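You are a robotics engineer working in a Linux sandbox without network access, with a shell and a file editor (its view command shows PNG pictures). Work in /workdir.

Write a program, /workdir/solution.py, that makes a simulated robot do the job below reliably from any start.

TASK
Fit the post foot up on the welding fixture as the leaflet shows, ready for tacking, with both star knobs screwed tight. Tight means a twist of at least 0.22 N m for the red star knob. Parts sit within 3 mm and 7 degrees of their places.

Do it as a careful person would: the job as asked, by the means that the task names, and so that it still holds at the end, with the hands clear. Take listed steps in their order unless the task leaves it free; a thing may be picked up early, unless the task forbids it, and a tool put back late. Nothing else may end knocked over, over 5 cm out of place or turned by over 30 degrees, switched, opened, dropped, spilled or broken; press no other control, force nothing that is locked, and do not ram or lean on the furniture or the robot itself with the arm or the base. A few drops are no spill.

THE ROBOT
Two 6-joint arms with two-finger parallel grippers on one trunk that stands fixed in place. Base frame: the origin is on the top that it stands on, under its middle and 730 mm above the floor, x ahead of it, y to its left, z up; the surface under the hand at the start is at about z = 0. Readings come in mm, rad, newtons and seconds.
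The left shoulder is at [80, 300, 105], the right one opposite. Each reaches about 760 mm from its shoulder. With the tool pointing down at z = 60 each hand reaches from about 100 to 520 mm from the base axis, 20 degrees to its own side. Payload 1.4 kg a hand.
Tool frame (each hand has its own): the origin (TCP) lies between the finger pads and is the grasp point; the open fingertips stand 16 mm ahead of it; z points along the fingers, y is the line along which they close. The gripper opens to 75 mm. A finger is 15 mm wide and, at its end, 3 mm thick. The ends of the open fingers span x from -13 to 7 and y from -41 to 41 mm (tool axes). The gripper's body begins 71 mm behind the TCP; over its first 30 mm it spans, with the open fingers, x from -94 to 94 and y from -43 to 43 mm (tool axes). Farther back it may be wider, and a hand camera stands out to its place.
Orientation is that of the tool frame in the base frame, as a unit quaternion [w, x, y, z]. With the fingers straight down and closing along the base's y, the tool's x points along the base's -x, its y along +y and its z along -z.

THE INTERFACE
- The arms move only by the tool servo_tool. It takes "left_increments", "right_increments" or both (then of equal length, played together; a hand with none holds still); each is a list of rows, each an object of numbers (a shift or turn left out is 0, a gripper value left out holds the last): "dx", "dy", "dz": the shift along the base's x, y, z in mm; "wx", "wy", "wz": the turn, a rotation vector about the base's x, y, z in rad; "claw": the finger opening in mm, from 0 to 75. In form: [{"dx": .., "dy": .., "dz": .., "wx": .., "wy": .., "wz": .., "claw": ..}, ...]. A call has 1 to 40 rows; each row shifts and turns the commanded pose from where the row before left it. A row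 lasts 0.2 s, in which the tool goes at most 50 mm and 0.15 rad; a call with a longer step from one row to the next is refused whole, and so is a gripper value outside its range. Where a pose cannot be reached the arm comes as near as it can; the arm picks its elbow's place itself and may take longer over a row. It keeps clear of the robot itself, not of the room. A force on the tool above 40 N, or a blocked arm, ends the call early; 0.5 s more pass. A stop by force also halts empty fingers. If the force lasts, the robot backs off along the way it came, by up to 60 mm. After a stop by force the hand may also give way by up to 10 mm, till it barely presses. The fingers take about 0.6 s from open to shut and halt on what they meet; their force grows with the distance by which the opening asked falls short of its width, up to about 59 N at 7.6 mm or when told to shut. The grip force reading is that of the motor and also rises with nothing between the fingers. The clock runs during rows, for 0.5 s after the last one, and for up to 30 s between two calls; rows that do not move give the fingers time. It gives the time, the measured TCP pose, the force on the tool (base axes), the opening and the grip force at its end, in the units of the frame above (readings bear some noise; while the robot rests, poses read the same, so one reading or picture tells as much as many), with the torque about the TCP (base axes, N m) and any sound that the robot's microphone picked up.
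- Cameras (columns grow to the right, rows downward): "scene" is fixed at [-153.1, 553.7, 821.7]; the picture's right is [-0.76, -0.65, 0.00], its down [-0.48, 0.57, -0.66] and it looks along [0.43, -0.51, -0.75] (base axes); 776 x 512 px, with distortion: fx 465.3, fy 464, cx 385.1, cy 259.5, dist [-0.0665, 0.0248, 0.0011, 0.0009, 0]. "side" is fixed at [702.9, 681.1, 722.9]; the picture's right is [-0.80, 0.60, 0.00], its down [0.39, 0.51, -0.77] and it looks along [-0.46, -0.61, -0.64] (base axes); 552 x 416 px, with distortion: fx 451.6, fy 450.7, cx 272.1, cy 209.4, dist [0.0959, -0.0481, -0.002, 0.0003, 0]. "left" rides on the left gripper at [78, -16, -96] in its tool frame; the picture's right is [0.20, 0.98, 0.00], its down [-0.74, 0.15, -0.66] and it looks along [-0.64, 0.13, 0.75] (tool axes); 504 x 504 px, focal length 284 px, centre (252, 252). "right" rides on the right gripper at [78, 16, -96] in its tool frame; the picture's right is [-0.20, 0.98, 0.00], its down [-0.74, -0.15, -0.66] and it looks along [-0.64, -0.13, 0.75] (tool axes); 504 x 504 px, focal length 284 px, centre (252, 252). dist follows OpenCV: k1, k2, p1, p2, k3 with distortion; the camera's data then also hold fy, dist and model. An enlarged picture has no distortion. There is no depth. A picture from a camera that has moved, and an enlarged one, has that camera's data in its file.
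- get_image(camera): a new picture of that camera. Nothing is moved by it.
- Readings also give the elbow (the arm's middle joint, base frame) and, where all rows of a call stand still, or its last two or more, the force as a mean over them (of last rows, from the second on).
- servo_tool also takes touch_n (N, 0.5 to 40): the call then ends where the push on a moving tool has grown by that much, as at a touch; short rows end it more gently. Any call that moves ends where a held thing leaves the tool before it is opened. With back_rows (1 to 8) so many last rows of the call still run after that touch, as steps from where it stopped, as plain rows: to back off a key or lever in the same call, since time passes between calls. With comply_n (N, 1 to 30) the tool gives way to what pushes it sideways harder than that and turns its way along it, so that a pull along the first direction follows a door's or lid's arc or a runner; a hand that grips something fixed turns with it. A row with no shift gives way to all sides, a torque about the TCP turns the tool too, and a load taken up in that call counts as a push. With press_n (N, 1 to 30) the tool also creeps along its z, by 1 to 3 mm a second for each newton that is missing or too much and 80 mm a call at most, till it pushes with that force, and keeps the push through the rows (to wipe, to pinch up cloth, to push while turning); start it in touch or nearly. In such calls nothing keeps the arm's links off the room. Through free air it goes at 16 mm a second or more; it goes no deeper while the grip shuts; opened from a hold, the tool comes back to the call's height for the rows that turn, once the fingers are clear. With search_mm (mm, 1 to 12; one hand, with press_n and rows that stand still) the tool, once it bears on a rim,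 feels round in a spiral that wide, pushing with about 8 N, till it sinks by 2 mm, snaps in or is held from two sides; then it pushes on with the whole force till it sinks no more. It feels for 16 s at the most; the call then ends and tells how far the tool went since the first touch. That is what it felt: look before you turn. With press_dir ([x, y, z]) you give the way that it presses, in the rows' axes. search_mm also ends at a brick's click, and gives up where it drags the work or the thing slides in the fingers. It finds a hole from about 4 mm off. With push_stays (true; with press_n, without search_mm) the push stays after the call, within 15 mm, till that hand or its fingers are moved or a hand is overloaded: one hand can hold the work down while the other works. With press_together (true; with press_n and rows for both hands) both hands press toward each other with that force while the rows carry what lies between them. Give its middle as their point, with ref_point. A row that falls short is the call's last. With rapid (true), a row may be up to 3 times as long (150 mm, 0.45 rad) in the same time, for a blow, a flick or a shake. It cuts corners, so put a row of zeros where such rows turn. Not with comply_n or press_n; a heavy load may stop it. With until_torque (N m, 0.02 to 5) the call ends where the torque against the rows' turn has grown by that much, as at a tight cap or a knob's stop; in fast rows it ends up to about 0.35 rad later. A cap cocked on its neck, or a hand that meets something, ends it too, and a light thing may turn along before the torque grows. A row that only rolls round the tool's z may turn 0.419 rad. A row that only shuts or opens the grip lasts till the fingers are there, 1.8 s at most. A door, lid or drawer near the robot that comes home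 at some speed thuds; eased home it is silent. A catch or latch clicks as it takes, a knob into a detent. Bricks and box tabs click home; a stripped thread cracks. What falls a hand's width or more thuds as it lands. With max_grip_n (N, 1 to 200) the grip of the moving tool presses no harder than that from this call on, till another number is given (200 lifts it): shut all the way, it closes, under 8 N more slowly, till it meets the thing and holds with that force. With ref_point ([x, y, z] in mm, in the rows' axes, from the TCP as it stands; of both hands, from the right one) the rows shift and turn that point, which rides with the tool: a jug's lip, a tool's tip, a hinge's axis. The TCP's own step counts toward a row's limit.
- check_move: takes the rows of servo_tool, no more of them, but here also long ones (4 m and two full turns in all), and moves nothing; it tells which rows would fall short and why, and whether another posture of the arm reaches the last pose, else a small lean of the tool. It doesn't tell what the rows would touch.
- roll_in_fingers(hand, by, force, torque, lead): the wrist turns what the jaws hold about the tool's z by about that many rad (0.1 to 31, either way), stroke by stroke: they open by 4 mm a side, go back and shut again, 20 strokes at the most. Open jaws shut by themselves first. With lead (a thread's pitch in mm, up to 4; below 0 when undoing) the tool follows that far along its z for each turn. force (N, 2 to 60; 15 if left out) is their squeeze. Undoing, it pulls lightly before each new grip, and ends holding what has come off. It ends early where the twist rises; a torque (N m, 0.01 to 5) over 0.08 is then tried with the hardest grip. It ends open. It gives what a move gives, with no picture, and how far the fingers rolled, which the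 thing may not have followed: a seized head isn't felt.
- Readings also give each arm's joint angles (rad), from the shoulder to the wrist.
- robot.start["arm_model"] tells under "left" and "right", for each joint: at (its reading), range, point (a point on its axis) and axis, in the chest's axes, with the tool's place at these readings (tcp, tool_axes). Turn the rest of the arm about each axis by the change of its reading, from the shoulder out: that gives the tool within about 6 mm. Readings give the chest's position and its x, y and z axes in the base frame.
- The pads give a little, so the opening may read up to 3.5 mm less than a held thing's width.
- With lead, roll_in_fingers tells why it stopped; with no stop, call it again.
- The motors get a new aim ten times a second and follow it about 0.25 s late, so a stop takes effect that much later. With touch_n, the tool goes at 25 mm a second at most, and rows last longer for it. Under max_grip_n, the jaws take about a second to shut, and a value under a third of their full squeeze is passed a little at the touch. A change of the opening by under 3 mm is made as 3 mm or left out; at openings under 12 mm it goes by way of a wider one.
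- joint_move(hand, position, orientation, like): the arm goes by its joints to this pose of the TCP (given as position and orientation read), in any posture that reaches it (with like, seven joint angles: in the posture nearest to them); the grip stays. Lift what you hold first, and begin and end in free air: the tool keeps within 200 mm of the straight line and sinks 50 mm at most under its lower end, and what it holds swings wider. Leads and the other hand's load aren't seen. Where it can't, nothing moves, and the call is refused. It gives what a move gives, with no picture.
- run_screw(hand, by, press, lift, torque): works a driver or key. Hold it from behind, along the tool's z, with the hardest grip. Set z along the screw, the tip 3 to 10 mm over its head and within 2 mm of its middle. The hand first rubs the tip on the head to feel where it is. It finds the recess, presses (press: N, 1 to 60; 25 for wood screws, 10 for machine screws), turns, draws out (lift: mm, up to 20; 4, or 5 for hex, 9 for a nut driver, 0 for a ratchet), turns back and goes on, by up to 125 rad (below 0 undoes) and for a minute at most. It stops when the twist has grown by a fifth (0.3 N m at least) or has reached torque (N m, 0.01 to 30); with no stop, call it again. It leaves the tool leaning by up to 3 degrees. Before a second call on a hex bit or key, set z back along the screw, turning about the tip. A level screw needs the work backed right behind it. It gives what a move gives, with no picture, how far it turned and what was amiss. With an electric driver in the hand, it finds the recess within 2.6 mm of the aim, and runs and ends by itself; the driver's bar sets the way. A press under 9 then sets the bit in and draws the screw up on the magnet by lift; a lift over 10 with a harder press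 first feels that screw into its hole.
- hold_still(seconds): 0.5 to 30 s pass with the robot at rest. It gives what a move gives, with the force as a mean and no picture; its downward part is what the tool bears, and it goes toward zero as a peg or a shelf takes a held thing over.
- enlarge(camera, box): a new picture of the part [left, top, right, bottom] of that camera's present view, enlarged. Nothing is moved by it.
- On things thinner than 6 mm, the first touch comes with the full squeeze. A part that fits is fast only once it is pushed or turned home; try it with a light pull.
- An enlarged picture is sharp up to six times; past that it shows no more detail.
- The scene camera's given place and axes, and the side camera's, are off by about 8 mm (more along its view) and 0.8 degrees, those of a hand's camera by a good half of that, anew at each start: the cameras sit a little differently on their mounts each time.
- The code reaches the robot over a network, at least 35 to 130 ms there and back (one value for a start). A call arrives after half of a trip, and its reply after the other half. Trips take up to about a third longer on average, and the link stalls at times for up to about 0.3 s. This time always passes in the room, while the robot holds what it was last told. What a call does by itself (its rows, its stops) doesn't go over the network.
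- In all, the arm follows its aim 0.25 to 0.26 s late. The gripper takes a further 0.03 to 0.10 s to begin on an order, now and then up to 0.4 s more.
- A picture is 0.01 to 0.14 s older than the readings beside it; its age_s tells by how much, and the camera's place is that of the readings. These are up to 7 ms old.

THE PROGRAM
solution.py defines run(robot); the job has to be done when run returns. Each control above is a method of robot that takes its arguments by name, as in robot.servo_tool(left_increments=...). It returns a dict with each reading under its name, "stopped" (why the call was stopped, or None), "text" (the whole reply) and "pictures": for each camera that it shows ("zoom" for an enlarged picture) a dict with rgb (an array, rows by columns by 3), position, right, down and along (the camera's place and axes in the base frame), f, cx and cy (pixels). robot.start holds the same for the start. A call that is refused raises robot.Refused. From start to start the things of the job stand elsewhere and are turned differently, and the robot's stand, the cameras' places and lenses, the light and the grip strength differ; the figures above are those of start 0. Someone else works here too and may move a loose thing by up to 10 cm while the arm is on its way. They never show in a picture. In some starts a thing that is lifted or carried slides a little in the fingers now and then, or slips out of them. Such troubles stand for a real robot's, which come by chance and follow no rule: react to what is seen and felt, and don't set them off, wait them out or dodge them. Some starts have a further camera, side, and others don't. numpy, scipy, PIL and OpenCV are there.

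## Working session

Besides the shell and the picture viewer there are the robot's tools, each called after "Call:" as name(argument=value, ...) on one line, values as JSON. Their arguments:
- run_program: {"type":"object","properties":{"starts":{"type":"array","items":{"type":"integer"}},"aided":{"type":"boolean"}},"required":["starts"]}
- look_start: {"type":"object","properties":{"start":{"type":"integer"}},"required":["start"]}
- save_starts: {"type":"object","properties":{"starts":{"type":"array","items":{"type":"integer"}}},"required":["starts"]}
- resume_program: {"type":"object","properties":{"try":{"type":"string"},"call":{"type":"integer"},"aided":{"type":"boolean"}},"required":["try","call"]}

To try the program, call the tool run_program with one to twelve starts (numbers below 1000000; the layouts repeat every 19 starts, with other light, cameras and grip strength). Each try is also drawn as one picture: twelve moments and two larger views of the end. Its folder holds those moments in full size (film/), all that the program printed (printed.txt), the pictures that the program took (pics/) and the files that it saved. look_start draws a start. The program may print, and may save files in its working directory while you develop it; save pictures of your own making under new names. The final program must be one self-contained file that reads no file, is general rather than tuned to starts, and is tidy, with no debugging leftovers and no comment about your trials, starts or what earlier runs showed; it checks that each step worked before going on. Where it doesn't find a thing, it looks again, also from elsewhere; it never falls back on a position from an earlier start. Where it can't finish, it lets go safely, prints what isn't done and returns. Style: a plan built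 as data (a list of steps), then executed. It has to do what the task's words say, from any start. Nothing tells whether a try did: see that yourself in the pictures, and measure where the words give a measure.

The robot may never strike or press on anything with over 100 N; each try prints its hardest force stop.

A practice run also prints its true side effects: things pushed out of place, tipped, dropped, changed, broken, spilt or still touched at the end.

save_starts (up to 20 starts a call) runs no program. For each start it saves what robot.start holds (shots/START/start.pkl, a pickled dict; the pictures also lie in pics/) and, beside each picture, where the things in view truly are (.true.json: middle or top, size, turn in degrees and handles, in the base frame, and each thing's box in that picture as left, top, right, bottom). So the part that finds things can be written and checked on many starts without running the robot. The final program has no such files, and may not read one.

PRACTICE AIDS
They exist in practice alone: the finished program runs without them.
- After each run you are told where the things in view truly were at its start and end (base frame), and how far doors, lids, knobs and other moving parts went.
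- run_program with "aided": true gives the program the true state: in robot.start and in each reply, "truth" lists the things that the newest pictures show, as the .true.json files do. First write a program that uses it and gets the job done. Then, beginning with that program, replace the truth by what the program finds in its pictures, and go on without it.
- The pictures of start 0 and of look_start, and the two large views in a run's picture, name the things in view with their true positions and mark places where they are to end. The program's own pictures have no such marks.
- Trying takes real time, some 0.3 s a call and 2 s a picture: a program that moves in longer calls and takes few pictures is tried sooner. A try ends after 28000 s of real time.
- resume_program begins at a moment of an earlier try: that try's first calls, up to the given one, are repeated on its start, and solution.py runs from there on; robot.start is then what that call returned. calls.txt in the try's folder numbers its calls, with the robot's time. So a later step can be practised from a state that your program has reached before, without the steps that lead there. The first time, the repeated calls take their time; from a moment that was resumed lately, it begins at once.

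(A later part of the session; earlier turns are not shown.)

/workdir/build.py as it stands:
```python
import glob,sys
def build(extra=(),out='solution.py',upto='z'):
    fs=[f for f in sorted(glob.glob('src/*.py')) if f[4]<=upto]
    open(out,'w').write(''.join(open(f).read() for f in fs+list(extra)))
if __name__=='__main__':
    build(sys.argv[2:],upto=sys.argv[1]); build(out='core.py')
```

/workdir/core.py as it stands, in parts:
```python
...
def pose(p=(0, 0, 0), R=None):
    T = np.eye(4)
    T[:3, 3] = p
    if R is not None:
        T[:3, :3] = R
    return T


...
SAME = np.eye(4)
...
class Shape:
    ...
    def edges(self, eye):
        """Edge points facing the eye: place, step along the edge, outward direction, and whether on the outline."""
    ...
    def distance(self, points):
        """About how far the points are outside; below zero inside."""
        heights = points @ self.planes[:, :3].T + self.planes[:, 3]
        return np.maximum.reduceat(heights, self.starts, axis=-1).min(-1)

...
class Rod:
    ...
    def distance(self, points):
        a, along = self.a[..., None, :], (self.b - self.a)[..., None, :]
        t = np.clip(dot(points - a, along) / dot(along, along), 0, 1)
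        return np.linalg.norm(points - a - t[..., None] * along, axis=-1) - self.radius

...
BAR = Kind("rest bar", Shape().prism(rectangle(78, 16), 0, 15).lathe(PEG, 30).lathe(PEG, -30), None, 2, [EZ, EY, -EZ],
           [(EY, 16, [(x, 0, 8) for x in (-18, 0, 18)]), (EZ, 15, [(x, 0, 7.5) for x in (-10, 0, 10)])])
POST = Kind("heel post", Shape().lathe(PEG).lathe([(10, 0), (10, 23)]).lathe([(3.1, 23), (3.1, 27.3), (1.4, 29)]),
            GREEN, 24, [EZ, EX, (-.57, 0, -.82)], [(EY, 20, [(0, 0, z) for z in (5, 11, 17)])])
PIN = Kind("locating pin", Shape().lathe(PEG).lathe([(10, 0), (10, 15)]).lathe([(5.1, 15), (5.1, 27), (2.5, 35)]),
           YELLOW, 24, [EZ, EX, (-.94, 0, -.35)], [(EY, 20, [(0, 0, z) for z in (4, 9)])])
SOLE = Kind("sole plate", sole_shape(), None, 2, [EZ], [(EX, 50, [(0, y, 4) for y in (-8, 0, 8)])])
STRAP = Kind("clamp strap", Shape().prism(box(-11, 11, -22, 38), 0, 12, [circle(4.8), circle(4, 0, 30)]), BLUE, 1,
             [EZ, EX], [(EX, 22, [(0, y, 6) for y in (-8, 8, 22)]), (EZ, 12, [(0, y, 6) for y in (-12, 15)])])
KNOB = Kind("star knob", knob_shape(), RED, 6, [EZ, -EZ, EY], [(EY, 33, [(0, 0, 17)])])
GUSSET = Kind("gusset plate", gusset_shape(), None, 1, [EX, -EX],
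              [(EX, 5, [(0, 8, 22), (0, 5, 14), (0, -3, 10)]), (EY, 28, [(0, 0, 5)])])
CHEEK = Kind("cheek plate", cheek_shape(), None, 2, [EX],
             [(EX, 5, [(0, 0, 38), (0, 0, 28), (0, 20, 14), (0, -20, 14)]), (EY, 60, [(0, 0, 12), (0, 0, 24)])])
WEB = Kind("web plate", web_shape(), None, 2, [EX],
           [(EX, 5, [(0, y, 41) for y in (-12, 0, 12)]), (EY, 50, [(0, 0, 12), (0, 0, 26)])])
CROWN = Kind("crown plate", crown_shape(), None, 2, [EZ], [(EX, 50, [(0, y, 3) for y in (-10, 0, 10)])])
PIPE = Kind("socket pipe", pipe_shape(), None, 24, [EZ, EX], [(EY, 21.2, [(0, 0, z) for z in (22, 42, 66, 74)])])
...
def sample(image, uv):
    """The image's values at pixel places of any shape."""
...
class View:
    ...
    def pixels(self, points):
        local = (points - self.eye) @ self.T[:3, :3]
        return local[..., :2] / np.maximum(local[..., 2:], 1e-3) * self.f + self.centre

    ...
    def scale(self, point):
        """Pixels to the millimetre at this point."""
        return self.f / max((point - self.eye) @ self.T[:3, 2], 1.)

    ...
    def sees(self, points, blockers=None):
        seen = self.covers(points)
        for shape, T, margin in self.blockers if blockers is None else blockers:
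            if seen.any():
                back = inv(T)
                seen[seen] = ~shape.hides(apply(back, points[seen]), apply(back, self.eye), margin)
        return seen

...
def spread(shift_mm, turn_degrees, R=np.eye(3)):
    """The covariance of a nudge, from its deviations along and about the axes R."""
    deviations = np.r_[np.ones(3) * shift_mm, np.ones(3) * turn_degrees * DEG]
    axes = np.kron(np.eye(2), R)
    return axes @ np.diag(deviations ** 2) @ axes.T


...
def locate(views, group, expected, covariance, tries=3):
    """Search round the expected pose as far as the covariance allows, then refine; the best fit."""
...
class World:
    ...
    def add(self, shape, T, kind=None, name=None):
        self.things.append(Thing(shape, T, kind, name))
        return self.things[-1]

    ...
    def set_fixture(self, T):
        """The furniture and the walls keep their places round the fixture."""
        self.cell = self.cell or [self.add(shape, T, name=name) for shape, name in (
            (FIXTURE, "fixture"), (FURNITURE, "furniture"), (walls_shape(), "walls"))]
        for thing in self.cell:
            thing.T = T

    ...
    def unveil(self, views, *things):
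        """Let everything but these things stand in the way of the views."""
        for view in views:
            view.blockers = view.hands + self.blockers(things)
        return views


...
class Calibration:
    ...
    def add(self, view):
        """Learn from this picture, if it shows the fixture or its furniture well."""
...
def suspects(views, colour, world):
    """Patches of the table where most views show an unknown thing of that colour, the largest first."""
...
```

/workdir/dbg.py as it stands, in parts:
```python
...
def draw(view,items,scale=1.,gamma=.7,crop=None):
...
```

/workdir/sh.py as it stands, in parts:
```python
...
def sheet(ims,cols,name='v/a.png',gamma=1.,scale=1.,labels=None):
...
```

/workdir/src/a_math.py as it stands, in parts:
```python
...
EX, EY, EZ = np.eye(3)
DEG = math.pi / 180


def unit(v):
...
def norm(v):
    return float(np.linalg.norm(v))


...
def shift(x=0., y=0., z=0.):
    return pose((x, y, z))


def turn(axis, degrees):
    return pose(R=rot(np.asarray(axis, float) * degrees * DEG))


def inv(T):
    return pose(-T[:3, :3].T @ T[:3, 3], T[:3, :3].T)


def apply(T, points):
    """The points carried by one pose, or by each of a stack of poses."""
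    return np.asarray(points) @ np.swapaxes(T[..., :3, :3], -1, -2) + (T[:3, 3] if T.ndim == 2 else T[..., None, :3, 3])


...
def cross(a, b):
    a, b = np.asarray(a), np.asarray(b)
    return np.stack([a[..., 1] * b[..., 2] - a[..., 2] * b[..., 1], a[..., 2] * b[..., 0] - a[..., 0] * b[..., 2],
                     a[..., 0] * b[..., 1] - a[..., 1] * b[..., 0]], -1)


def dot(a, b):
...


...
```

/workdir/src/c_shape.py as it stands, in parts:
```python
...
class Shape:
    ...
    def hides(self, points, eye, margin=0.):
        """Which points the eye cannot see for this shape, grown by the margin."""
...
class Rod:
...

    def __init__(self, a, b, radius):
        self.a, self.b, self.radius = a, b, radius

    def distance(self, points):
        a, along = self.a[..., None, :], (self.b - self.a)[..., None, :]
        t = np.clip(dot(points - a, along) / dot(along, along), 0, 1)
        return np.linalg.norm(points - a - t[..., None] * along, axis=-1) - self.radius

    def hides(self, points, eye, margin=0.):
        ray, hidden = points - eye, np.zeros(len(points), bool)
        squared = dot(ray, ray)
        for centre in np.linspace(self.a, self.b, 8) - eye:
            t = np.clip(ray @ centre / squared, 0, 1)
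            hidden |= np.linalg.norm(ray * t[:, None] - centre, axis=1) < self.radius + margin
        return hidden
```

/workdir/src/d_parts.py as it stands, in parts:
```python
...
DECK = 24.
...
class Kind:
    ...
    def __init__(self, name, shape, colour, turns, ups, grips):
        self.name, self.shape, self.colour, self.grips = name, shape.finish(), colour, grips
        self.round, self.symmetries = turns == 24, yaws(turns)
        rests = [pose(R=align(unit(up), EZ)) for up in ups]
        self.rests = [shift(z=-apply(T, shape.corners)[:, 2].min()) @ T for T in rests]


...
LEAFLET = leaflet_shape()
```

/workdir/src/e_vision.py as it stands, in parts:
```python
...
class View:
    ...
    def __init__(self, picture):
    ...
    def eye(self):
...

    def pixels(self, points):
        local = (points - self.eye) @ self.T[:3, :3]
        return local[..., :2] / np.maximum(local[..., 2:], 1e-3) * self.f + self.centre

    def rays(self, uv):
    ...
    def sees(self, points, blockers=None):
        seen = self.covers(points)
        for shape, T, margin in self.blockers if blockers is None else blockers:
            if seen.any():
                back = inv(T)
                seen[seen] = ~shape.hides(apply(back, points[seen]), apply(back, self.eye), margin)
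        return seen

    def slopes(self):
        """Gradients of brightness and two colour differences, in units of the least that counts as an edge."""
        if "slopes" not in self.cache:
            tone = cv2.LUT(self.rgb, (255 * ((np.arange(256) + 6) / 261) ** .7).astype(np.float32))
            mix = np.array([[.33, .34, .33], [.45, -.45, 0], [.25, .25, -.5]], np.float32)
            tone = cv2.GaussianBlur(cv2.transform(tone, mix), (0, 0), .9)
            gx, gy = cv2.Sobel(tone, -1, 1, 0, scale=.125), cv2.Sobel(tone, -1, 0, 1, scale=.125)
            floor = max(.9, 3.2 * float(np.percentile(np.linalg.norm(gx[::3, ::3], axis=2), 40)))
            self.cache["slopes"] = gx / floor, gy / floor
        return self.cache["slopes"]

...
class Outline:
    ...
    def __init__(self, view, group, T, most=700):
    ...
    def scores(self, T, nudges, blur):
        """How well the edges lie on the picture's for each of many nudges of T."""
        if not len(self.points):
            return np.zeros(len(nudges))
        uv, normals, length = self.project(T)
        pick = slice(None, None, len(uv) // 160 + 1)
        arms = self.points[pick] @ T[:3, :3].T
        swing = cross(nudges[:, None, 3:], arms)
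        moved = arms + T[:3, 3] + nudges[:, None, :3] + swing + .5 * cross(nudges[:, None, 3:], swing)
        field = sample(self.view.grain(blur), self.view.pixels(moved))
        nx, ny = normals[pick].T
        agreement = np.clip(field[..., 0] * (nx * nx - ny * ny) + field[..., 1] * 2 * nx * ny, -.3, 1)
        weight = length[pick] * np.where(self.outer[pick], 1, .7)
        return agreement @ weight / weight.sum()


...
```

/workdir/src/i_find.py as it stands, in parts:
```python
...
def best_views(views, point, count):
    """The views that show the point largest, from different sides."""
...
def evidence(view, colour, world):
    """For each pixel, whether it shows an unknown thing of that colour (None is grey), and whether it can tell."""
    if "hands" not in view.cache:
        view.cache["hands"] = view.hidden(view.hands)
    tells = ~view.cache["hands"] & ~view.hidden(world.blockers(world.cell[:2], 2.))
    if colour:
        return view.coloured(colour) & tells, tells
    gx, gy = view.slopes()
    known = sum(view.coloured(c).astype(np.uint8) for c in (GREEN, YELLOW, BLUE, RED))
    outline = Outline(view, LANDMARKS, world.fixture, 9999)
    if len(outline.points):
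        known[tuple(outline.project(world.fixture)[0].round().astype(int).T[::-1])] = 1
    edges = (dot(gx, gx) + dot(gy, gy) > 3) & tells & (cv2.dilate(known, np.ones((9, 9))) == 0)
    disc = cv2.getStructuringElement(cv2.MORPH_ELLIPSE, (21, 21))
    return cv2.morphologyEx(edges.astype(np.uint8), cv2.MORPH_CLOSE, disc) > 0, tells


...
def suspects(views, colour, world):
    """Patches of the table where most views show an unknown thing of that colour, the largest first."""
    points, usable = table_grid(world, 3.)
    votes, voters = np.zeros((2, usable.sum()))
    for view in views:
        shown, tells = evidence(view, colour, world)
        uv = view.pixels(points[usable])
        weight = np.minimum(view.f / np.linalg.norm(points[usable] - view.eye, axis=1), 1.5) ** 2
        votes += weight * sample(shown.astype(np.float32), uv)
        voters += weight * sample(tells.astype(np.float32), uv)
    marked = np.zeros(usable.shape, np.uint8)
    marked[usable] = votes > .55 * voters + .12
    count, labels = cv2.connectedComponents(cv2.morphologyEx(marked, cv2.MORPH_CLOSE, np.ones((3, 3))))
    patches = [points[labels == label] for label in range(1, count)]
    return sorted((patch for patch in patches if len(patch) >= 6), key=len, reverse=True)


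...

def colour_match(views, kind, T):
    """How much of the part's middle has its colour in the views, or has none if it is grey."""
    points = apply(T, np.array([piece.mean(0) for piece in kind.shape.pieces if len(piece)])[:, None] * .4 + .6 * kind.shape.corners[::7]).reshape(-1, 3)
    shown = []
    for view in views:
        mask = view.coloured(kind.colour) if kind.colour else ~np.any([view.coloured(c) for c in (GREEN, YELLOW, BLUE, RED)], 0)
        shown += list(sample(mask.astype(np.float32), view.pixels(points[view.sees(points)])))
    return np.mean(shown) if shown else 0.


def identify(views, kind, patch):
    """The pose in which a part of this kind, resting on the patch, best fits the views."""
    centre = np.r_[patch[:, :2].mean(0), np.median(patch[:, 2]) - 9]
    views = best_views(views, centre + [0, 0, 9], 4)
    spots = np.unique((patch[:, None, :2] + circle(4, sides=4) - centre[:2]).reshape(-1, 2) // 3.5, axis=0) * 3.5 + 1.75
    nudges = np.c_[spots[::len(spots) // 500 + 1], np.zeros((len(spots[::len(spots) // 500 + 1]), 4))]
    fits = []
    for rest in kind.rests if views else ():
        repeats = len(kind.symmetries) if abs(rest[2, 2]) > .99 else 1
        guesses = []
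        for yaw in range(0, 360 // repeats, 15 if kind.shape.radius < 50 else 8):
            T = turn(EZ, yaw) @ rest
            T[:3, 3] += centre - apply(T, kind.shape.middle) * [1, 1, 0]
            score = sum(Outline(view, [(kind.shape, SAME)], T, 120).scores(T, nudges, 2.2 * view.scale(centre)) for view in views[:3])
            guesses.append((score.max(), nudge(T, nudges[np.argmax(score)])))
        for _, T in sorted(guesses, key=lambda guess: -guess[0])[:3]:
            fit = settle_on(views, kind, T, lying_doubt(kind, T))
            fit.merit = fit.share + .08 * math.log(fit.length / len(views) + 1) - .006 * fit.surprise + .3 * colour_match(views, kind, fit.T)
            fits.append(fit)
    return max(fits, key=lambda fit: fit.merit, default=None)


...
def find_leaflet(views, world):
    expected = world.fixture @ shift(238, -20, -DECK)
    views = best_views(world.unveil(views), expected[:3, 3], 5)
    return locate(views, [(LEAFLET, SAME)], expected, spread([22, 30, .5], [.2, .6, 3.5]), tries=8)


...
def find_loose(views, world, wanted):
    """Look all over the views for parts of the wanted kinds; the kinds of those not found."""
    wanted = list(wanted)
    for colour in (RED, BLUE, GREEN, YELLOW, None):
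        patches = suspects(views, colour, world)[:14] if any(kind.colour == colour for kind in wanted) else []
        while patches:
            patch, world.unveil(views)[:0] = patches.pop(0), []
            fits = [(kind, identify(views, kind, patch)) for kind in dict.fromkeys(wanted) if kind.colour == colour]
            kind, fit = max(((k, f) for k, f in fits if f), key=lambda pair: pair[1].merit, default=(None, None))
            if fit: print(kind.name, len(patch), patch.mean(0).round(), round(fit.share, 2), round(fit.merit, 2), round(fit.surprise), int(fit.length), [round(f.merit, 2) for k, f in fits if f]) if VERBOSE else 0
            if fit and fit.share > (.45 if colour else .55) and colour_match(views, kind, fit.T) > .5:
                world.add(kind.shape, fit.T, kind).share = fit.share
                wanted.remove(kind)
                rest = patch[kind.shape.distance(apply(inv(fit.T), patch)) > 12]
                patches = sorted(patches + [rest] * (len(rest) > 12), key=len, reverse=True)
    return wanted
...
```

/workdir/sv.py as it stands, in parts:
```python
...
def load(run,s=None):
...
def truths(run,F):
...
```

```bash
cd /workdir; export OMP_NUM_THREADS=1 OPENBLAS_NUM_THREADS=1; python3 -m cProfile -s tottime f1.py "[3]" | head -28 | cut -c1-200
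```

```text
3 leaflet 0.62 [246.69  -3.6  -22.98   0.52   1.22   4.2 ] [0.59, 0.74, 0.67, 0.71, 0.72, 0.63, 0.67, 0.7] 1.8
    knob 0.65 [e-1.0 top25 tilt4], knob 0.68 [e-1.0 top22 tilt3], strap 0.74, strap 0.81, post 0.68, post 0.57, pin 0.50, pin 0.64, bar 0.63, bar 0.55 [e1.2 top47 tilt174 vs 34 6], pipe 0.76  [] 39.7
         19013104 function calls (18998446 primitive calls) in 40.373 seconds

   Ordered by: internal time

   ncalls  tottime  percall  cumtime  percall filename:lineno(function)
   146360    5.057    0.000   10.670    0.000 core.py:283(hides)
   917471    3.727    0.000    3.727    0.000 {method 'reduce' of 'numpy.ufunc' objects}
    25649    3.537    0.000    3.548    0.000 core.py:528(pixels)
    34258    2.574    0.000    6.506    0.000 core.py:311(hides)
    55959    2.190    0.000    2.190    0.000 {method 'reduceat' of 'numpy.ufunc' objects}
     2436    2.099    0.001    8.841    0.004 core.py:642(scores)
   397996    1.772    0.000    2.335    0.000 core.py:59(apply)
   486799    1.594    0.000    4.786    0.000 _linalg.py:2623(norm)
     9812    1.459    0.000    2.193    0.000 core.py:92(cross)
     6590    1.363    0.000   22.501    0.003 core.py:548(sees)
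     8473    0.983    0.000    0.983    0.000 {remap}
   193849    0.891    0.000    0.891    0.000 {built-in method numpy._core._multiarray_umath.c_einsum}
    77648    0.884    0.000    1.197    0.000 _index_tricks_impl.py:344(__getitem__)
   425616    0.809    0.000    0.809    0.000 _methods.py:98(_clip)
    10166    0.699    0.000    0.711    0.000 shape_base.py:380(stack)
   187308    0.672    0.000    1.324    0.000 core.py:55(inv)
     4955    0.636    0.000    2.501    0.001 core.py:259(edges)
        5    0.468    0.094    5.672    1.134 core.py:1292(suspects)
     1731    0.387    0.000    0.933    0.001 core.py:567(coloured)
   850915    0.385    0.000    1.595    0.000 fromnumeric.py:51(_wrapfunc)
    35328    0.383    0.000    0.647    0.000 function_base.py:26(linspace)
```

```bash
cd /workdir; export OMP_NUM_THREADS=1 OPENBLAS_NUM_THREADS=1; python3 - <<'E'
s=open('src/e_vision.py').read()
a=s.index("        for shape, T, margin in self.blockers if"); b=s.index("    def slopes")
s=s[:a]+'''        blockers = self.blockers if blockers is None else blockers
        if seen.any() and blockers:
            ray = points[seen].mean(0) - self.eye
            size = np.linalg.norm(points[seen] - self.eye - ray, axis=1).max()
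            middles = np.array([T[:3, :3] @ shape.middle + T[:3, 3] for shape, T, _ in blockers]) - self.eye
            t = np.clip(middles @ ray / (ray @ ray), 0, 1)
            clear = np.linalg.norm(middles - t[:, None] * ray, axis=1) - 1.3 * size * t - 3
            for (shape, T, margin), clearance in zip(blockers, clear):
                if clearance < shape.radius + margin and seen.any():
                    back = inv(T)
                    seen[seen] = ~shape.hides(apply(back, points[seen]), apply(back, self.eye), margin)
        return seen

'''+s[b:]
s=s.replace('''        local = (points - self.eye) @ self.T[:3, :3]
        return local[..., :2] / np.maximum(local[..., 2:], 1e-3) * self.f + self.centre
''','''        local = self.T[:3, :3].T @ (points.reshape(-1, 3) - self.eye).T
        uv = local[:2] * (self.f / np.maximum(local[2], 1e-3)) + self.centre[:, None]
        return uv.T.reshape(points.shape[:-1] + (2,))
''')
s=s.replace('''        swing = cross(nudges[:, None, 3:], arms)
        moved = arms + T[:3, 3] + nudges[:, None, :3] + swing + .5 * cross(nudges[:, None, 3:], swing)
        field''','''        spins = (nudges[:, 3:] @ SPIN.reshape(3, 9)).reshape(-1, 3, 3)
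        moved = arms @ (np.eye(3) - spins + spins @ spins / 2) + (T[:3, 3] + nudges[:, None, :3])
        field''')
open('src/e_vision.py','w').write(s)
s=open('src/a_math.py').read()
s=s.replace("DEG = math.pi / 180\n","DEG = math.pi / 180\nSPIN = np.array([np.cross(np.eye(3), axis) for axis in np.eye(3)])\n")
open('src/a_math.py','w').write(s)
s=open('src/c_shape.py').read()
s=s.replace('''    def __init__(self, a, b, radius):
        self.a, self.b, self.radius = a, b, radius
''','''    def __init__(self, a, b, girth):
        self.a, self.b, self.girth = a, b, girth
        self.middle, self.radius = (a + b) / 2, np.linalg.norm(b - a, axis=-1) / 2 + girth
''').replace("axis=-1) - self.radius","axis=-1) - self.girth")
a=s.index("        ray, hidden = points - eye"); s=s[:a]+'''        ray, centres = points - eye, np.linspace(self.a, self.b, 8) - eye
        squared, along = dot(ray, ray)[:, None], ray @ centres.T
        t = np.clip(along / squared, 0, 1)
        return (t * t * squared - 2 * t * along + dot(centres, centres) < (self.girth + margin) ** 2).any(1)
'''
open('src/c_shape.py','w').write(s)
s=open('src/i_find.py').read()
s=s.replace('''    centre = np.r_[patch[:, :2].mean(0), np.median(patch[:, 2]) - 9]
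    views = best_views(views, centre + [0, 0, 9], 4)
''','''    centre = patch.mean(0) * [1, 1, 0]
    views = best_views(views, patch.mean(0), 4)
    levels = {0, *(level for level in np.percentile(patch[:, 2] - 9, [80]).round() if level > 8)}
''').replace("for rest in kind.rests if views else ():","for level, rest in itertools.product(levels, kind.rests) if views else ():").replace("T = turn(EZ, yaw) @ rest\n","T = shift(z=level) @ turn(EZ, yaw) @ rest\n")
s=s.replace("len(spots) // 500","len(spots) // 250").replace("T, 120).scores","T, 70).scores")
open('src/i_find.py','w').write(s)
E
python3 -c "
import numpy as np
print(np.cross(np.eye(3),[0,0,1])@[1,0,0])"; python3 build.py z; (python3 f1.py "[0,3,5,7,8,9]" > v/1.txt & python3 f1.py "[10,11,13,15,16,17]" > v/2.txt; wait); cat v/1.txt v/2.txt
```

```text
[0. 1. 0.]
0 leaflet 0.85 [216.06 -31.74 -22.58  -0.89   1.35   2.47] [0.75, 0.69, 0.67, 0.67, 0.68, 0.61, 0.67, 0.6] 1.0
    knob 0.58 [e-1.0 top23 tilt3], knob 0.55 [e-1.0 top22 tilt1], strap 0.70, strap 0.74, post 0.68, post 0.61, pin 0.58, pin 0.66, bar 0.68, bar 0.59 [e1.0 top30 tilt8 vs 27 0], pipe 0.69  [] 19.9
3 leaflet 0.62 [246.69  -3.6  -22.98   0.52   1.22   4.2 ] [0.59, 0.74, 0.67, 0.71, 0.72, 0.63, 0.67, 0.7] 1.0
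    knob 0.65 [e-1.0 top25 tilt4], knob 0.68 [e-1.0 top22 tilt3], strap 0.74, strap 0.81, post 0.68, post 0.57, pin 0.50, pin 0.64, bar 0.63, pipe 0.76, bar 0.56 [e450.5 top30 tilt178 vs 27 0]  [] 25.4
5 leaflet 0.83 [255.41 -33.65 -24.01   0.31   0.22   0.31] [0.74, 0.73, 0.69, 0.59, 0.62, 0.66, 0.59, 0.6] 0.8
    knob 0.61 [e-1.0 top20 tilt2], knob 0.63 [e-1.0 top23 tilt5], strap 0.64, strap 0.76, post 0.70, post 0.64, pin 0.53 [e2.1 top50 tilt2 vs 47 0], pin 0.49, pipe 0.83 [e365.6 top21 tilt90 vs 85 0], bar 0.64 [e0.9 top29 tilt6 vs 27 0], bar 0.55 [e0.5 top30 tilt7 vs 27 0]  [] 17.4
7 leaflet 0.64 [253.26  29.83 -24.31  -0.82   0.14   2.73] [0.69, 0.78, 0.75, 0.67, 0.71, 0.67, 0.69, 0.75] 0.9
    knob 0.64 [e-1.0 top23 tilt3], knob 0.63 [e-1.0 top23 tilt2], strap 0.77, strap 0.74 [e2.8 top9 tilt1 vs 12 0], post 0.72, post 0.75, pin 0.58, pin 0.57, pipe 0.56 [e200.0 top21 tilt93 vs 85 0], bar 0.65, bar 0.68  [] 18.3
8 leaflet 0.87 [259.04  30.93 -22.51   0.3   -0.23  -2.66] [0.76, 0.69, 0.68, 0.7, 0.7, 0.6, 0.69, 0.71] 0.8
    knob 0.66 [e-1.0 top22 tilt3], knob 0.63 [e-1.0 top22 tilt1], strap 0.84, strap 0.79, post 0.78, post 0.75, pin 0.71, pin 0.73, bar 0.70 [e0.6 top29 tilt7 vs 27 0], bar 0.66, pipe 0.79  [] 22.8
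9 leaflet 0.73 [274.62  17.77 -24.21   0.55  -0.27  -0.53] [0.65, 0.73, 0.62, 0.64, 0.64, 0.63, 0.64, 0.64] 0.9
    knob 0.65 [e-1.0 top23 tilt4], knob 0.60 [e-1.0 top22 tilt4], strap 0.67, strap 0.82, post 0.68, post 0.69, pin 0.61, pin 0.65, pipe 0.65 [e333.1 top24 tilt88 vs 85 0], bar 0.73, bar 0.59 [e486.5 top35 tilt13 vs 27 0]  [] 24.5
10 leaflet 0.69 [252.34  -9.24 -21.93   0.2   -0.61   1.29] [0.75, 0.77, 0.74, 0.75, 0.75, 0.62, 0.71, 0.81] 1.1
    knob 0.61 [e-1.0 top24 tilt4], knob 0.63 [e-1.0 top23 tilt4], strap 0.76, strap 0.87, post 0.75, post 0.68, pin 0.59, pin 0.63, pipe 0.69 [e333.9 top23 tilt91 vs 85 0], bar 0.64 [e508.0 top22 tilt2 vs 24 88], bar 0.57 [e458.0 top28 tilt173 vs 24 88]  [] 22.0
11 leaflet 0.81 [260.93  -3.76 -22.74  -0.55   1.27   0.27] [0.77, 0.79, 0.7, 0.66, 0.72, 0.67, 0.64, 0.71] 1.0
    knob 0.63 [e-1.0 top25 tilt4], knob 0.65 [e-1.0 top24 tilt4], strap 0.84, strap 0.86, post 0.71, post 0.62, pin 0.61 [e0.8 top21 tilt91 vs 24 90], pin 0.71, pipe 0.84, bar 0.57 [e458.0 top31 tilt172 vs 27 0], bar 0.60 [e399.2 top29 tilt7 vs 27 0]  [] 17.3
13 leaflet 0.8 [ 204.59 -130.36  -21.99    0.11    2.3     7.9 ] [0.71, 0.73, 0.65, 0.68, 0.75, 0.6, 0.74, 0.69] 1.0
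    knob 0.60 [e-1.0 top24 tilt3], knob 0.73 [e-1.0 top23 tilt2], strap 0.87, strap 0.83, post 0.67 [e1.6 top18 tilt92 vs 22 90], post 0.66, pin 0.71 [e3.7 top46 tilt1 vs 47 0], pin 0.58, bar 0.64 [e577.1 top32 tilt10 vs 27 0], bar 0.65, pipe 0.76  [] 19.2
15 leaflet 0.73 [245.57 -45.4  -22.63  -0.64  -0.77  -8.25] [0.69, 0.68, 0.68, 0.63, 0.62, 0.63, 0.61, 0.56] 0.9
    knob 0.64 [e-1.0 top23 tilt3], knob 0.60 [e-1.0 top23 tilt3], strap 0.63 [e2.9 top12 tilt1 vs 12 0], strap 0.79, post 0.61 [e1.1 top19 tilt91 vs 22 90], post 0.77, pin 0.61 [e0.6 top19 tilt90 vs 24 90], pin 0.59, bar 0.65, pipe 0.63 [e475.4 top20 tilt92 vs 85 0], bar 0.62  [] 22.7
16 leaflet 0.73 [256.39 -28.94 -23.14   0.59   1.35   4.78] [0.69, 0.69, 0.64, 0.64, 0.7, 0.65, 0.64, 0.7] 0.9
    knob 0.65 [e-1.0 top22 tilt3], knob 0.58 [e-1.0 top22 tilt3], strap 0.77, strap 0.76, post 0.61, post 0.65, pin 0.59, pin 0.55, bar 0.61 [e627.6 top24 tilt3 vs 27 0], bar 0.68, pipe 0.59  [] 23.1
17 leaflet 0.74 [243.72  14.18 -24.    -0.14  -0.51  -0.1 ] [0.79, 0.7, 0.69, 0.7, 0.75, 0.65, 0.68, 0.72] 0.8
    knob 0.69 [e-1.0 top23 tilt3], knob 0.60 [e-1.0 top24 tilt3], strap 0.92, strap 0.84, post 0.73, post 0.74, pin 0.67, pin 0.67, pipe 0.86, bar 0.59, bar 0.65  [] 22.3
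```

```bash
cd /workdir; cat > f2.py <<'E'
from sv import *
KINDS={k.name:k for k in (BAR,POST,PIN,SOLE,STRAP,KNOB,GUSSET,CHEEK,WEB,CROWN,PIPE)}
ims=[];lab=[]
for s in eval(sys.argv[1]):
    run=f'runs/014_start{s}'; D,V,w,arms=load(run); V=V[:-6]; w.set_fixture(D['F']); T=truths(run,D['F'])
    for n,P in pickle.load(open(run+'/found.pkl','rb')):
        if n in('rest bar','socket pipe'):
            k=KINDS[n]; m=apply(P,k.shape.middle)
            if min(norm((t['c']-m)[:2]) for t in T if n in t['name'])>8:
                v=best_views(V,m,1)[0]; ims.append(draw(v,[(k.shape,P)],1.5,crop=250)); lab.append(f'{s} {apply(inv(D["F"]),m).round()}')
sheet(ims,5,labels=lab)
E
python3 f2.py "[3,5,7,9,10,11,13,15,16]"
```

```text
(no output)
```

View /workdir/v/a.png

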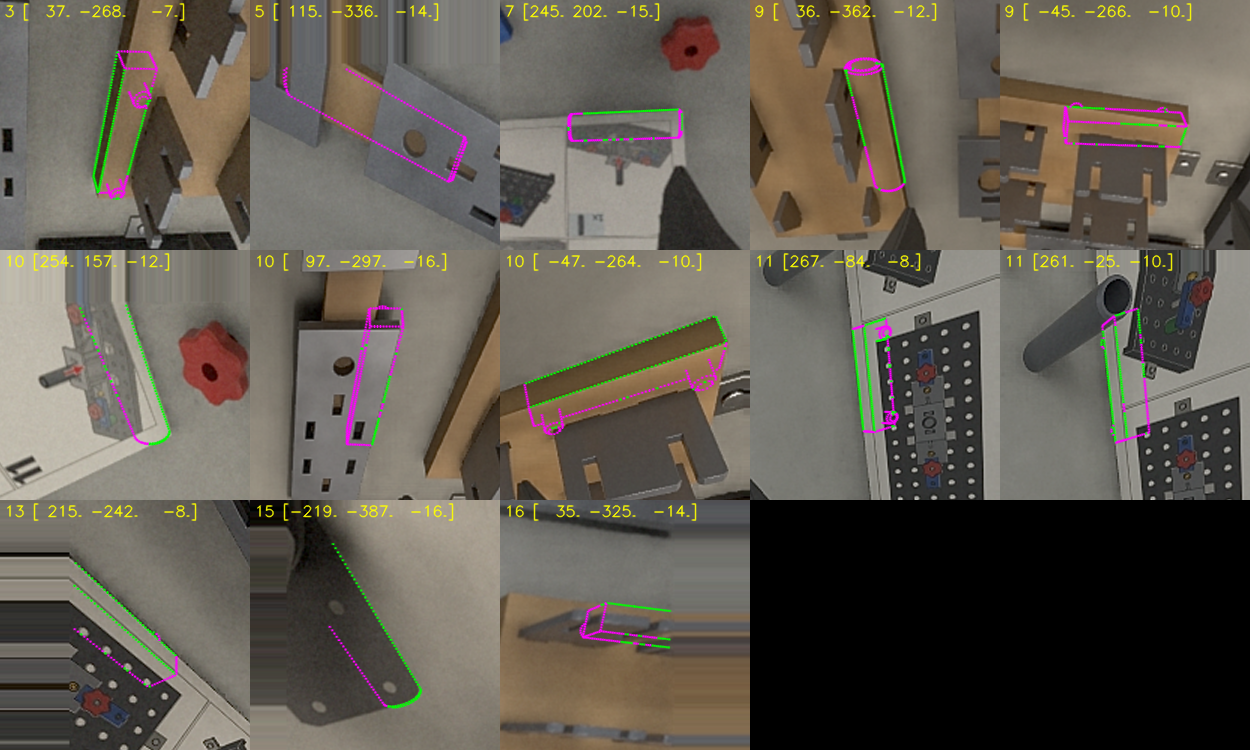

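```bash
cd /workdir; export OMP_NUM_THREADS=1 OPENBLAS_NUM_THREADS=1; python3 - <<'E'
s=open('src/i_find.py').read()
s=s.replace("    return cv2.morphologyEx(edges.astype(np.uint8), cv2.MORPH_CLOSE, disc) > 0, tells","    return (cv2.morphologyEx(edges.astype(np.uint8), cv2.MORPH_CLOSE, disc) > 0) & tells, tells")
s=s.replace("        shown, tells = evidence(view, colour, world)\n","        shown, tells = view.odd = evidence(view, colour, world)\n")
a=s.index("def colour_match"); b=s.index("def identify")
s=s[:a]+'''def backing(views, kind, T):
    """How much of a part at this pose lies on what the views show as unknown."""
    points, votes, voters = apply(T, kind.core), 0, 0
    for view in views:
        uv = view.pixels(points[view.sees(points)])
        votes, voters = (total + sample(mask.astype(np.float32), uv).sum() for total, mask in zip((votes, voters), view.odd))
    return votes / (voters + .1 * len(points))


def sunk(kind, T, things):
    """How deep a part at this pose would be in the table or in one of the things."""
    points = apply(T, kind.skin)
    return max([-points[:, 2].min()] + [-thing.shape.distance(apply(inv(thing.T), points)).min() for thing in things
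                                       if norm(thing.middle - points[0]) < thing.shape.radius + 2 * kind.shape.radius])


'''+s[b:]
s=s.replace("def identify(views, kind, patch):","def identify(views, kind, patch, things):")
s=s.replace('''            fit.merit = fit.share + .08 * math.log(fit.length / len(views) + 1) - .006 * fit.surprise + .3 * colour_match(views, kind, fit.T)
            fits.append(fit)
''','''            fit.merit = (fit.share + .08 * math.log(fit.length / len(views) / 150 + .01) - .006 * fit.surprise
                         + .5 * min(backing(views, kind, fit.T) - .8, 0) - .06 * max(sunk(kind, fit.T, things) - 2, 0))
            fits.append(fit)
''')
s=s.replace('''    views = best_views(world.unveil(views), expected[:3, 3], 5)
    return locate(views, [(LEAFLET, SAME)], expected, spread([22, 30, .5], [.2, .6, 3.5]), tries=8)''','''    views = {view: None for y in (-210, 210) for view in best_views(world.unveil(views), apply(expected, (0, y, 0)), 3)}
    return locate(list(views), [(LEAFLET, SAME)], expected, spread([22, 30, .5], [.2, .6, 4]), tries=8)''').replace("shift(238, -20, -DECK)","shift(245, -10, -DECK)")
s=s.replace("identify(views, kind, patch))","identify(views, kind, patch, world.things))")
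s=s.replace("if fit and fit.share > (.45 if colour else .55) and colour_match(views, kind, fit.T) > .5:","if fit and fit.merit > (.3 if colour else .42):").replace(".share = fit.share\n",".share = fit.merit\n")
open('src/i_find.py','w').write(s)
s=open('src/d_parts.py').read()
s=s.replace('''        rests = [pose(R=align''','''        self.skin = np.r_[shape.corners, shape.edges(np.array([900., 0, 0]))[::4, :3], shape.samples[::6, :3]]
        cloud = np.random.default_rng(0).uniform(shape.low, shape.high, (400, 3))
        self.core = cloud[shape.distance(cloud) < -1.5][:60]
        rests = [pose(R=align''')
open('src/d_parts.py','w').write(s)
E
python3 build.py z; (python3 f1.py "[0,3,5,7,8,9]" > v/1.txt & python3 f1.py "[10,11,13,15,16,17]" > v/2.txt; wait); cat v/1.txt v/2.txt | sed 's/\[0\.[0-9]*, 0.*\] //; s/\[e-1.0[^]]*\]//g'
```

```text
0 leaflet 0.74 [216.52 -31.16 -22.66  -0.37   0.07   2.92] 1.3
    knob 0.60 , knob 0.53 , strap 0.72, strap 0.78, post 0.64, post 0.57, pin 0.54, pin 0.63, bar 0.69, bar 0.57 [e1.0 top30 tilt8 vs 27 0], pipe 0.70  [] 20.8
3 leaflet 0.8 [239.88  83.78 -21.8   -0.4    0.22   3.63] 1.0
    knob 0.66 , knob 0.59 , strap 0.71, strap 0.82, post 0.63, post 0.53, pin 0.46, pin 0.56, bar 0.50 [e1.5 top48 tilt176 vs 34 6], bar 0.62, pipe 0.68  [] 21.2
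5 leaflet 0.85 [254.76 -35.72 -22.85  -0.24   1.64  -0.34] 1.0
    knob 0.42 , knob 0.60 , strap 0.63, strap 0.75, post 0.68, post 0.60, pin 0.49 [e2.1 top50 tilt2 vs 47 0], pin 0.46, bar 0.64 [e0.9 top29 tilt6 vs 27 0], bar 0.54 [e0.5 top30 tilt7 vs 27 0], pipe 0.74  [] 17.7
7 leaflet 0.76 [248.98  35.35 -22.71   0.34  -0.57   4.62] 1.0
    knob 0.62 , knob 0.61 , strap 0.78, strap 0.64 [e2.8 top9 tilt1 vs 12 0], post 0.72, post 0.74, pin 0.56, pin 0.49, bar 0.67, bar 0.69, pipe 0.73  [] 20.5
8 leaflet 0.88 [258.92  31.47 -21.95   0.18   1.05  -2.9 ] 1.0
    knob 0.58 , knob 0.61 , strap 0.86, strap 0.81, post 0.79, post 0.75, pin 0.69, pin 0.73, pipe 0.45 [e376.0 top85 tilt6 vs 85 0], bar 0.69 [e0.6 top29 tilt7 vs 27 0], bar 0.68  [] 19.2
9 leaflet 0.79 [270.    16.86 -22.57  -0.13  -0.57  -1.26] 1.0
    knob 0.63 , knob 0.56 , strap 0.69, strap 0.85, post 0.65, post 0.66, pin 0.58, pin 0.63, bar 0.74, pipe 0.79, bar 0.49  [] 21.7
10 leaflet 0.72 [252.49 -10.07 -21.81   0.25  -0.79   1.78] 1.4
    knob 0.61 , knob 0.58 , strap 0.78, strap 0.90, post 0.72, post 0.64, pin 0.55, pin 0.57, bar 0.56, bar 0.46, pipe 0.68  [] 26.2
11 leaflet 0.78 [259.93  -4.   -21.43  -0.11   1.11   0.71] 1.1
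    knob 0.64 , knob 0.68 , strap 0.88, strap 0.91, post 0.68, post 0.60, pin 0.56 [e0.8 top21 tilt91 vs 24 90], pin 0.67, pipe 0.85, bar 0.63, bar 0.53  [] 20.4
13 leaflet 0.46 [193.43 -42.57 -24.18   0.09  -0.01   6.75] 1.0
    knob 0.61 , knob 0.73 , strap 0.87, strap 0.57, post 0.63 [e1.6 top18 tilt92 vs 22 90], post 0.64, pin 0.68 [e3.5 top46 tilt0 vs 47 0], pin 0.56, bar 0.47 [e612.7 top15 tilt93 vs 27 0], bar 0.66, pipe 0.77  [] 21.1
15 leaflet 0.7 [242.96 -46.14 -22.82  -0.49  -0.54  -7.6 ] 0.9
    knob 0.65 , knob 0.58 , strap 0.62 [e2.9 top12 tilt1 vs 12 0], strap 0.82, post 0.57 [e1.1 top19 tilt91 vs 22 90], post 0.77, pin 0.60 [e0.6 top19 tilt90 vs 24 90], pin 0.57, bar 0.65, pipe 0.77 MISSING ['rest bar'] 33.6
16 leaflet 0.72 [255.4  -30.07 -21.38   0.18   0.86   4.3 ] 1.0
    knob 0.62 , knob 0.45 , strap 0.77, strap 0.78, post 0.56, post 0.61, pin 0.54, pin 0.51, bar 0.50, bar 0.67, pipe 0.54  [] 24.3
17 leaflet 0.84 [240.88  21.12 -22.16   0.54   1.73   0.28] 1.0
    knob 0.70 , knob 0.64 , strap 0.95, strap 0.86, post 0.70, post 0.72, pin 0.63, pin 0.65, pipe 0.62, bar 0.57 MISSING ['rest bar'] 32.6
```

```bash
cd /workdir; cat > f3.py <<'E'
from sv import *
KINDS={k.name:k for k in (BAR,POST,PIN,SOLE,STRAP,KNOB,GUSSET,CHEEK,WEB,CROWN,PIPE)}
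ims=[];lab=[]
for s,xy in ((15,(263,215)),(17,(372,396)),(3,(160,554)),(13,(493,369))):
    run=f'runs/014_start{s}'; D,V,w,arms=load(run); V=V[:-6]; w.set_fixture(D['F']); T=truths(run,D['F'])
    t=min(T,key=lambda t:norm(np.array(t['centre'][:2])-xy)); m=t['c']
    for n,P in pickle.load(open(run+'/found.pkl','rb')):
        if n=='leaflet': w.add(LEAFLET,P,name=n)
        elif n not in('rest bar','socket pipe'): w.add(KINDS[n].shape,P,KINDS[n])
    w.unveil(V); p=suspects(V,None,w); print(s,m.round(),[(len(x),x.mean(0)[:2].round().tolist()) for x in p[:16]])
    for v in (best_views(V,m,4)*4)[:4]:
        im=(255*(v.rgb/255.)**.7).astype(np.uint8); im[...,0][v.odd[0]]=200; im[...,2][~v.odd[1]]=200
        ims.append(cv2.resize(cv2.getRectSubPix(im,(160,160),tuple(v.pixels(m).tolist())),None,fx=1.5,fy=1.5)); lab.append(s)
sheet(ims,4,labels=lab)
E
python3 f3.py
```

```text
15 [270. 214.  16.] [(443, [548.0, -189.0]), (370, [373.0, 533.0]), (168, [96.0, -361.0]), (160, [440.0, -27.0]), (153, [31.0, -28.0]), (141, [397.0, -220.0]), (133, [610.0, 194.0]), (118, [252.0, 221.0]), (110, [420.0, -325.0]), (99, [313.0, 412.0]), (66, [312.0, 326.0]), (62, [71.0, 390.0]), (37, [105.0, 241.0]), (31, [420.0, -405.0]), (28, [172.0, -8.0]), (26, [105.0, 353.0])]
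17 [383. 394.   8.] [(1604, [529.0, 245.0]), (576, [406.0, -135.0]), (345, [315.0, 478.0]), (315, [381.0, 400.0]), (266, [98.0, 329.0]), (234, [49.0, -5.0]), (161, [239.0, 542.0]), (161, [274.0, -73.0]), (90, [305.0, -274.0]), (78, [214.0, 113.0]), (64, [509.0, 476.0]), (52, [376.0, 663.0]), (49, [334.0, -199.0]), (45, [-35.0, -306.0]), (43, [113.0, -340.0]), (40, [437.0, 13.0])]
3 [146. 556.  17.] [(980, [201.0, 546.0]), (872, [441.0, 326.0]), (357, [571.0, 54.0]), (324, [349.0, -152.0]), (142, [532.0, 496.0]), (99, [351.0, 94.0]), (88, [404.0, 550.0]), (59, [77.0, 499.0]), (57, [73.0, -213.0]), (48, [461.0, 581.0]), (43, [-23.0, 55.0]), (43, [280.0, -88.0]), (40, [398.0, 504.0]), (35, [298.0, 502.0]), (33, [-28.0, -54.0]), (27, [328.0, 518.0])]
13 [508. 353.  14.] [(1943, [593.0, -280.0]), (441, [403.0, 528.0]), (392, [512.0, 353.0]), (272, [323.0, 376.0]), (174, [-36.0, 479.0]), (165, [400.0, -354.0]), (100, [413.0, -13.0]), (93, [54.0, -214.0]), (85, [486.0, 7.0]), (69, [387.0, -216.0]), (65, [112.0, 342.0]), (64, [79.0, 389.0]), (63, [325.0, -261.0]), (58, [-1.0, -57.0]), (45, [495.0, -97.0]), (43, [56.0, -6.0])]
```

View /workdir/v/a.png

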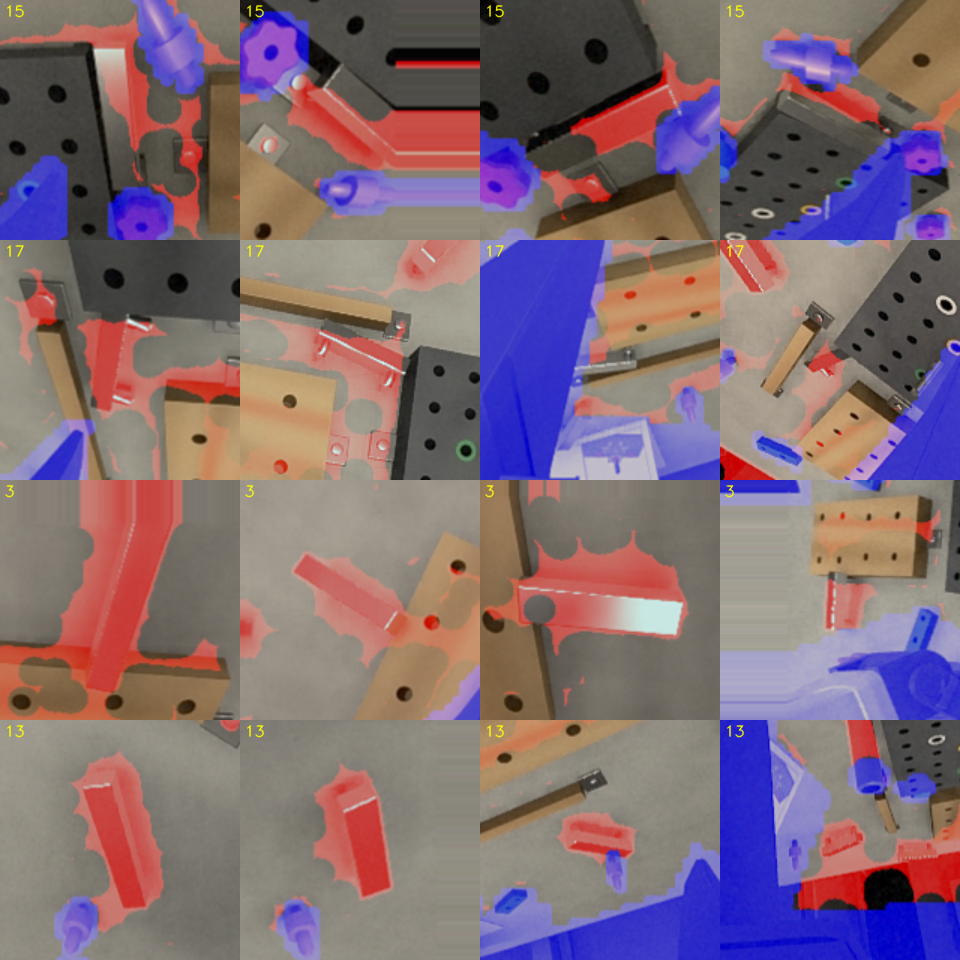

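```bash
cd /workdir; cat > f4.py <<'E'
from sv import *
ims=[];lab=[]
for s in (3,13,15,17):
    run=f'runs/014_start{s}'; D,V,w,arms=load(run); V=V[:-6]; w.set_fixture(D['F'])
    P=dict(pickle.load(open(run+'/found.pkl','rb')))['leaflet']
    for y in (-210,0,210):
        v=max(V,key=lambda v:v.sees(apply(P,[(0,y+d,0) for d in (-50,0,50)])).sum()+v.scale(apply(P,(0,y,0)))*.3); ims.append(draw(v,[(LEAFLET,P)],.8)[:300]); lab.append(s)
sheet(ims,3,labels=lab)
E
python3 f4.py
```

```text
(no output)
```

View /workdir/v/a.png

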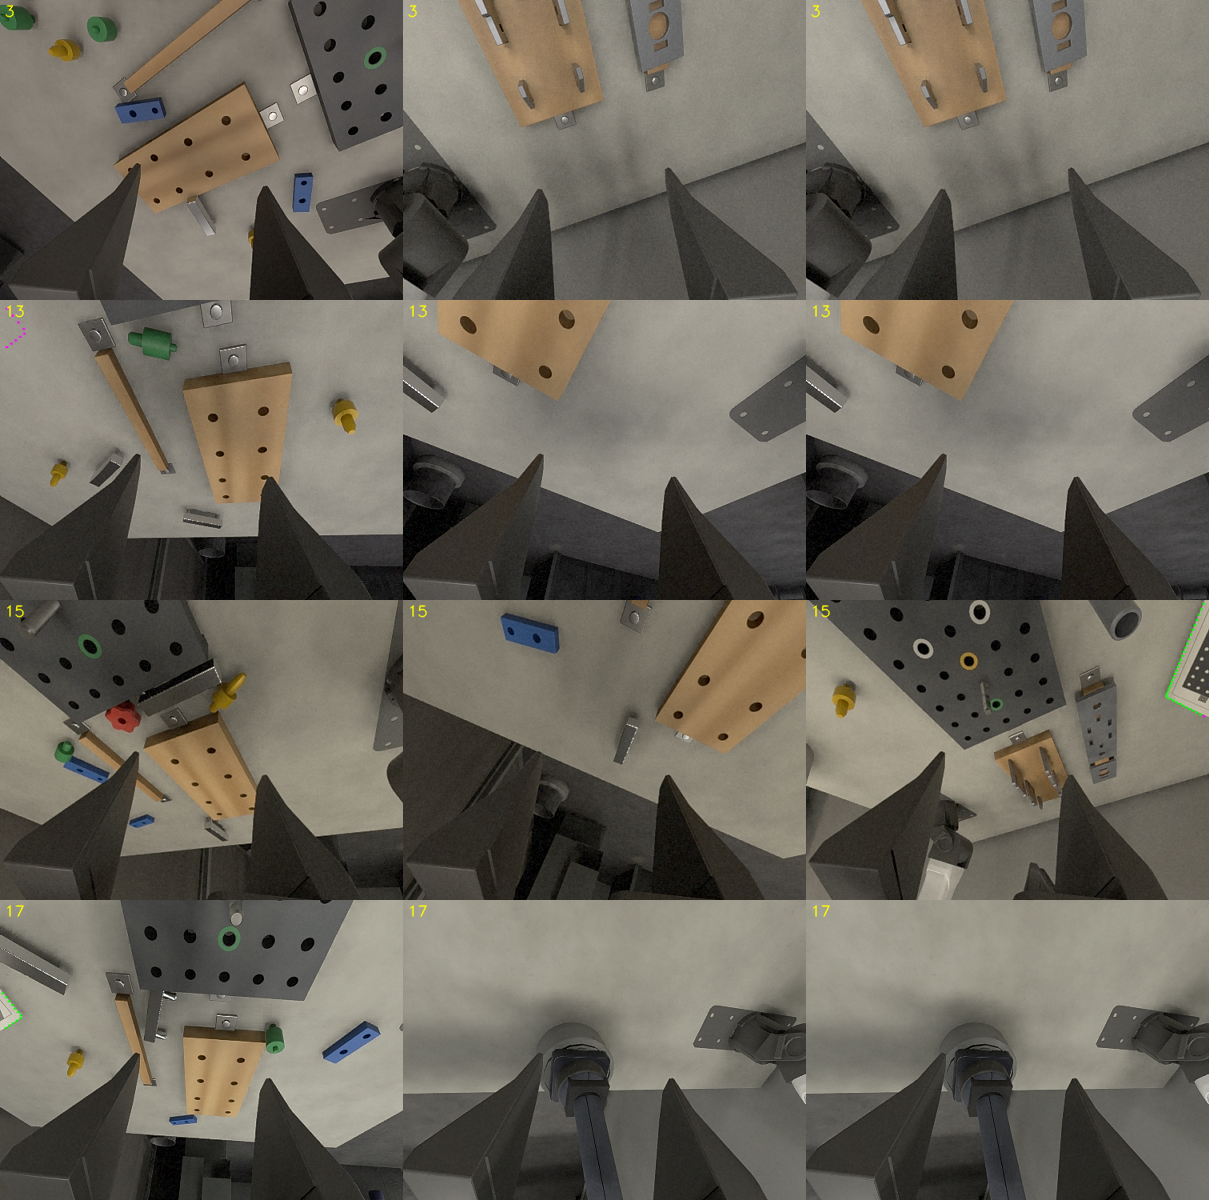

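```bash
cd /workdir; cat > f4.py <<'E'
from sv import *
ims=[];lab=[]
for s in (3,13):
    run=f'runs/014_start{s}'; D,V,w,arms=load(run); V=V[:-6]; w.set_fixture(D['F'])
    P=dict(pickle.load(open(run+'/found.pkl','rb')))['leaflet']
    for v in sorted(V,key=lambda v:-v.sees(apply(P,LEAFLET.samples[:,:3])).sum())[:4]: ims.append(draw(v,[(LEAFLET,P)],.65)[:300]); lab.append(s)
sheet(ims,4,labels=lab)
E
python3 f4.py
```

```text
(no output)
```

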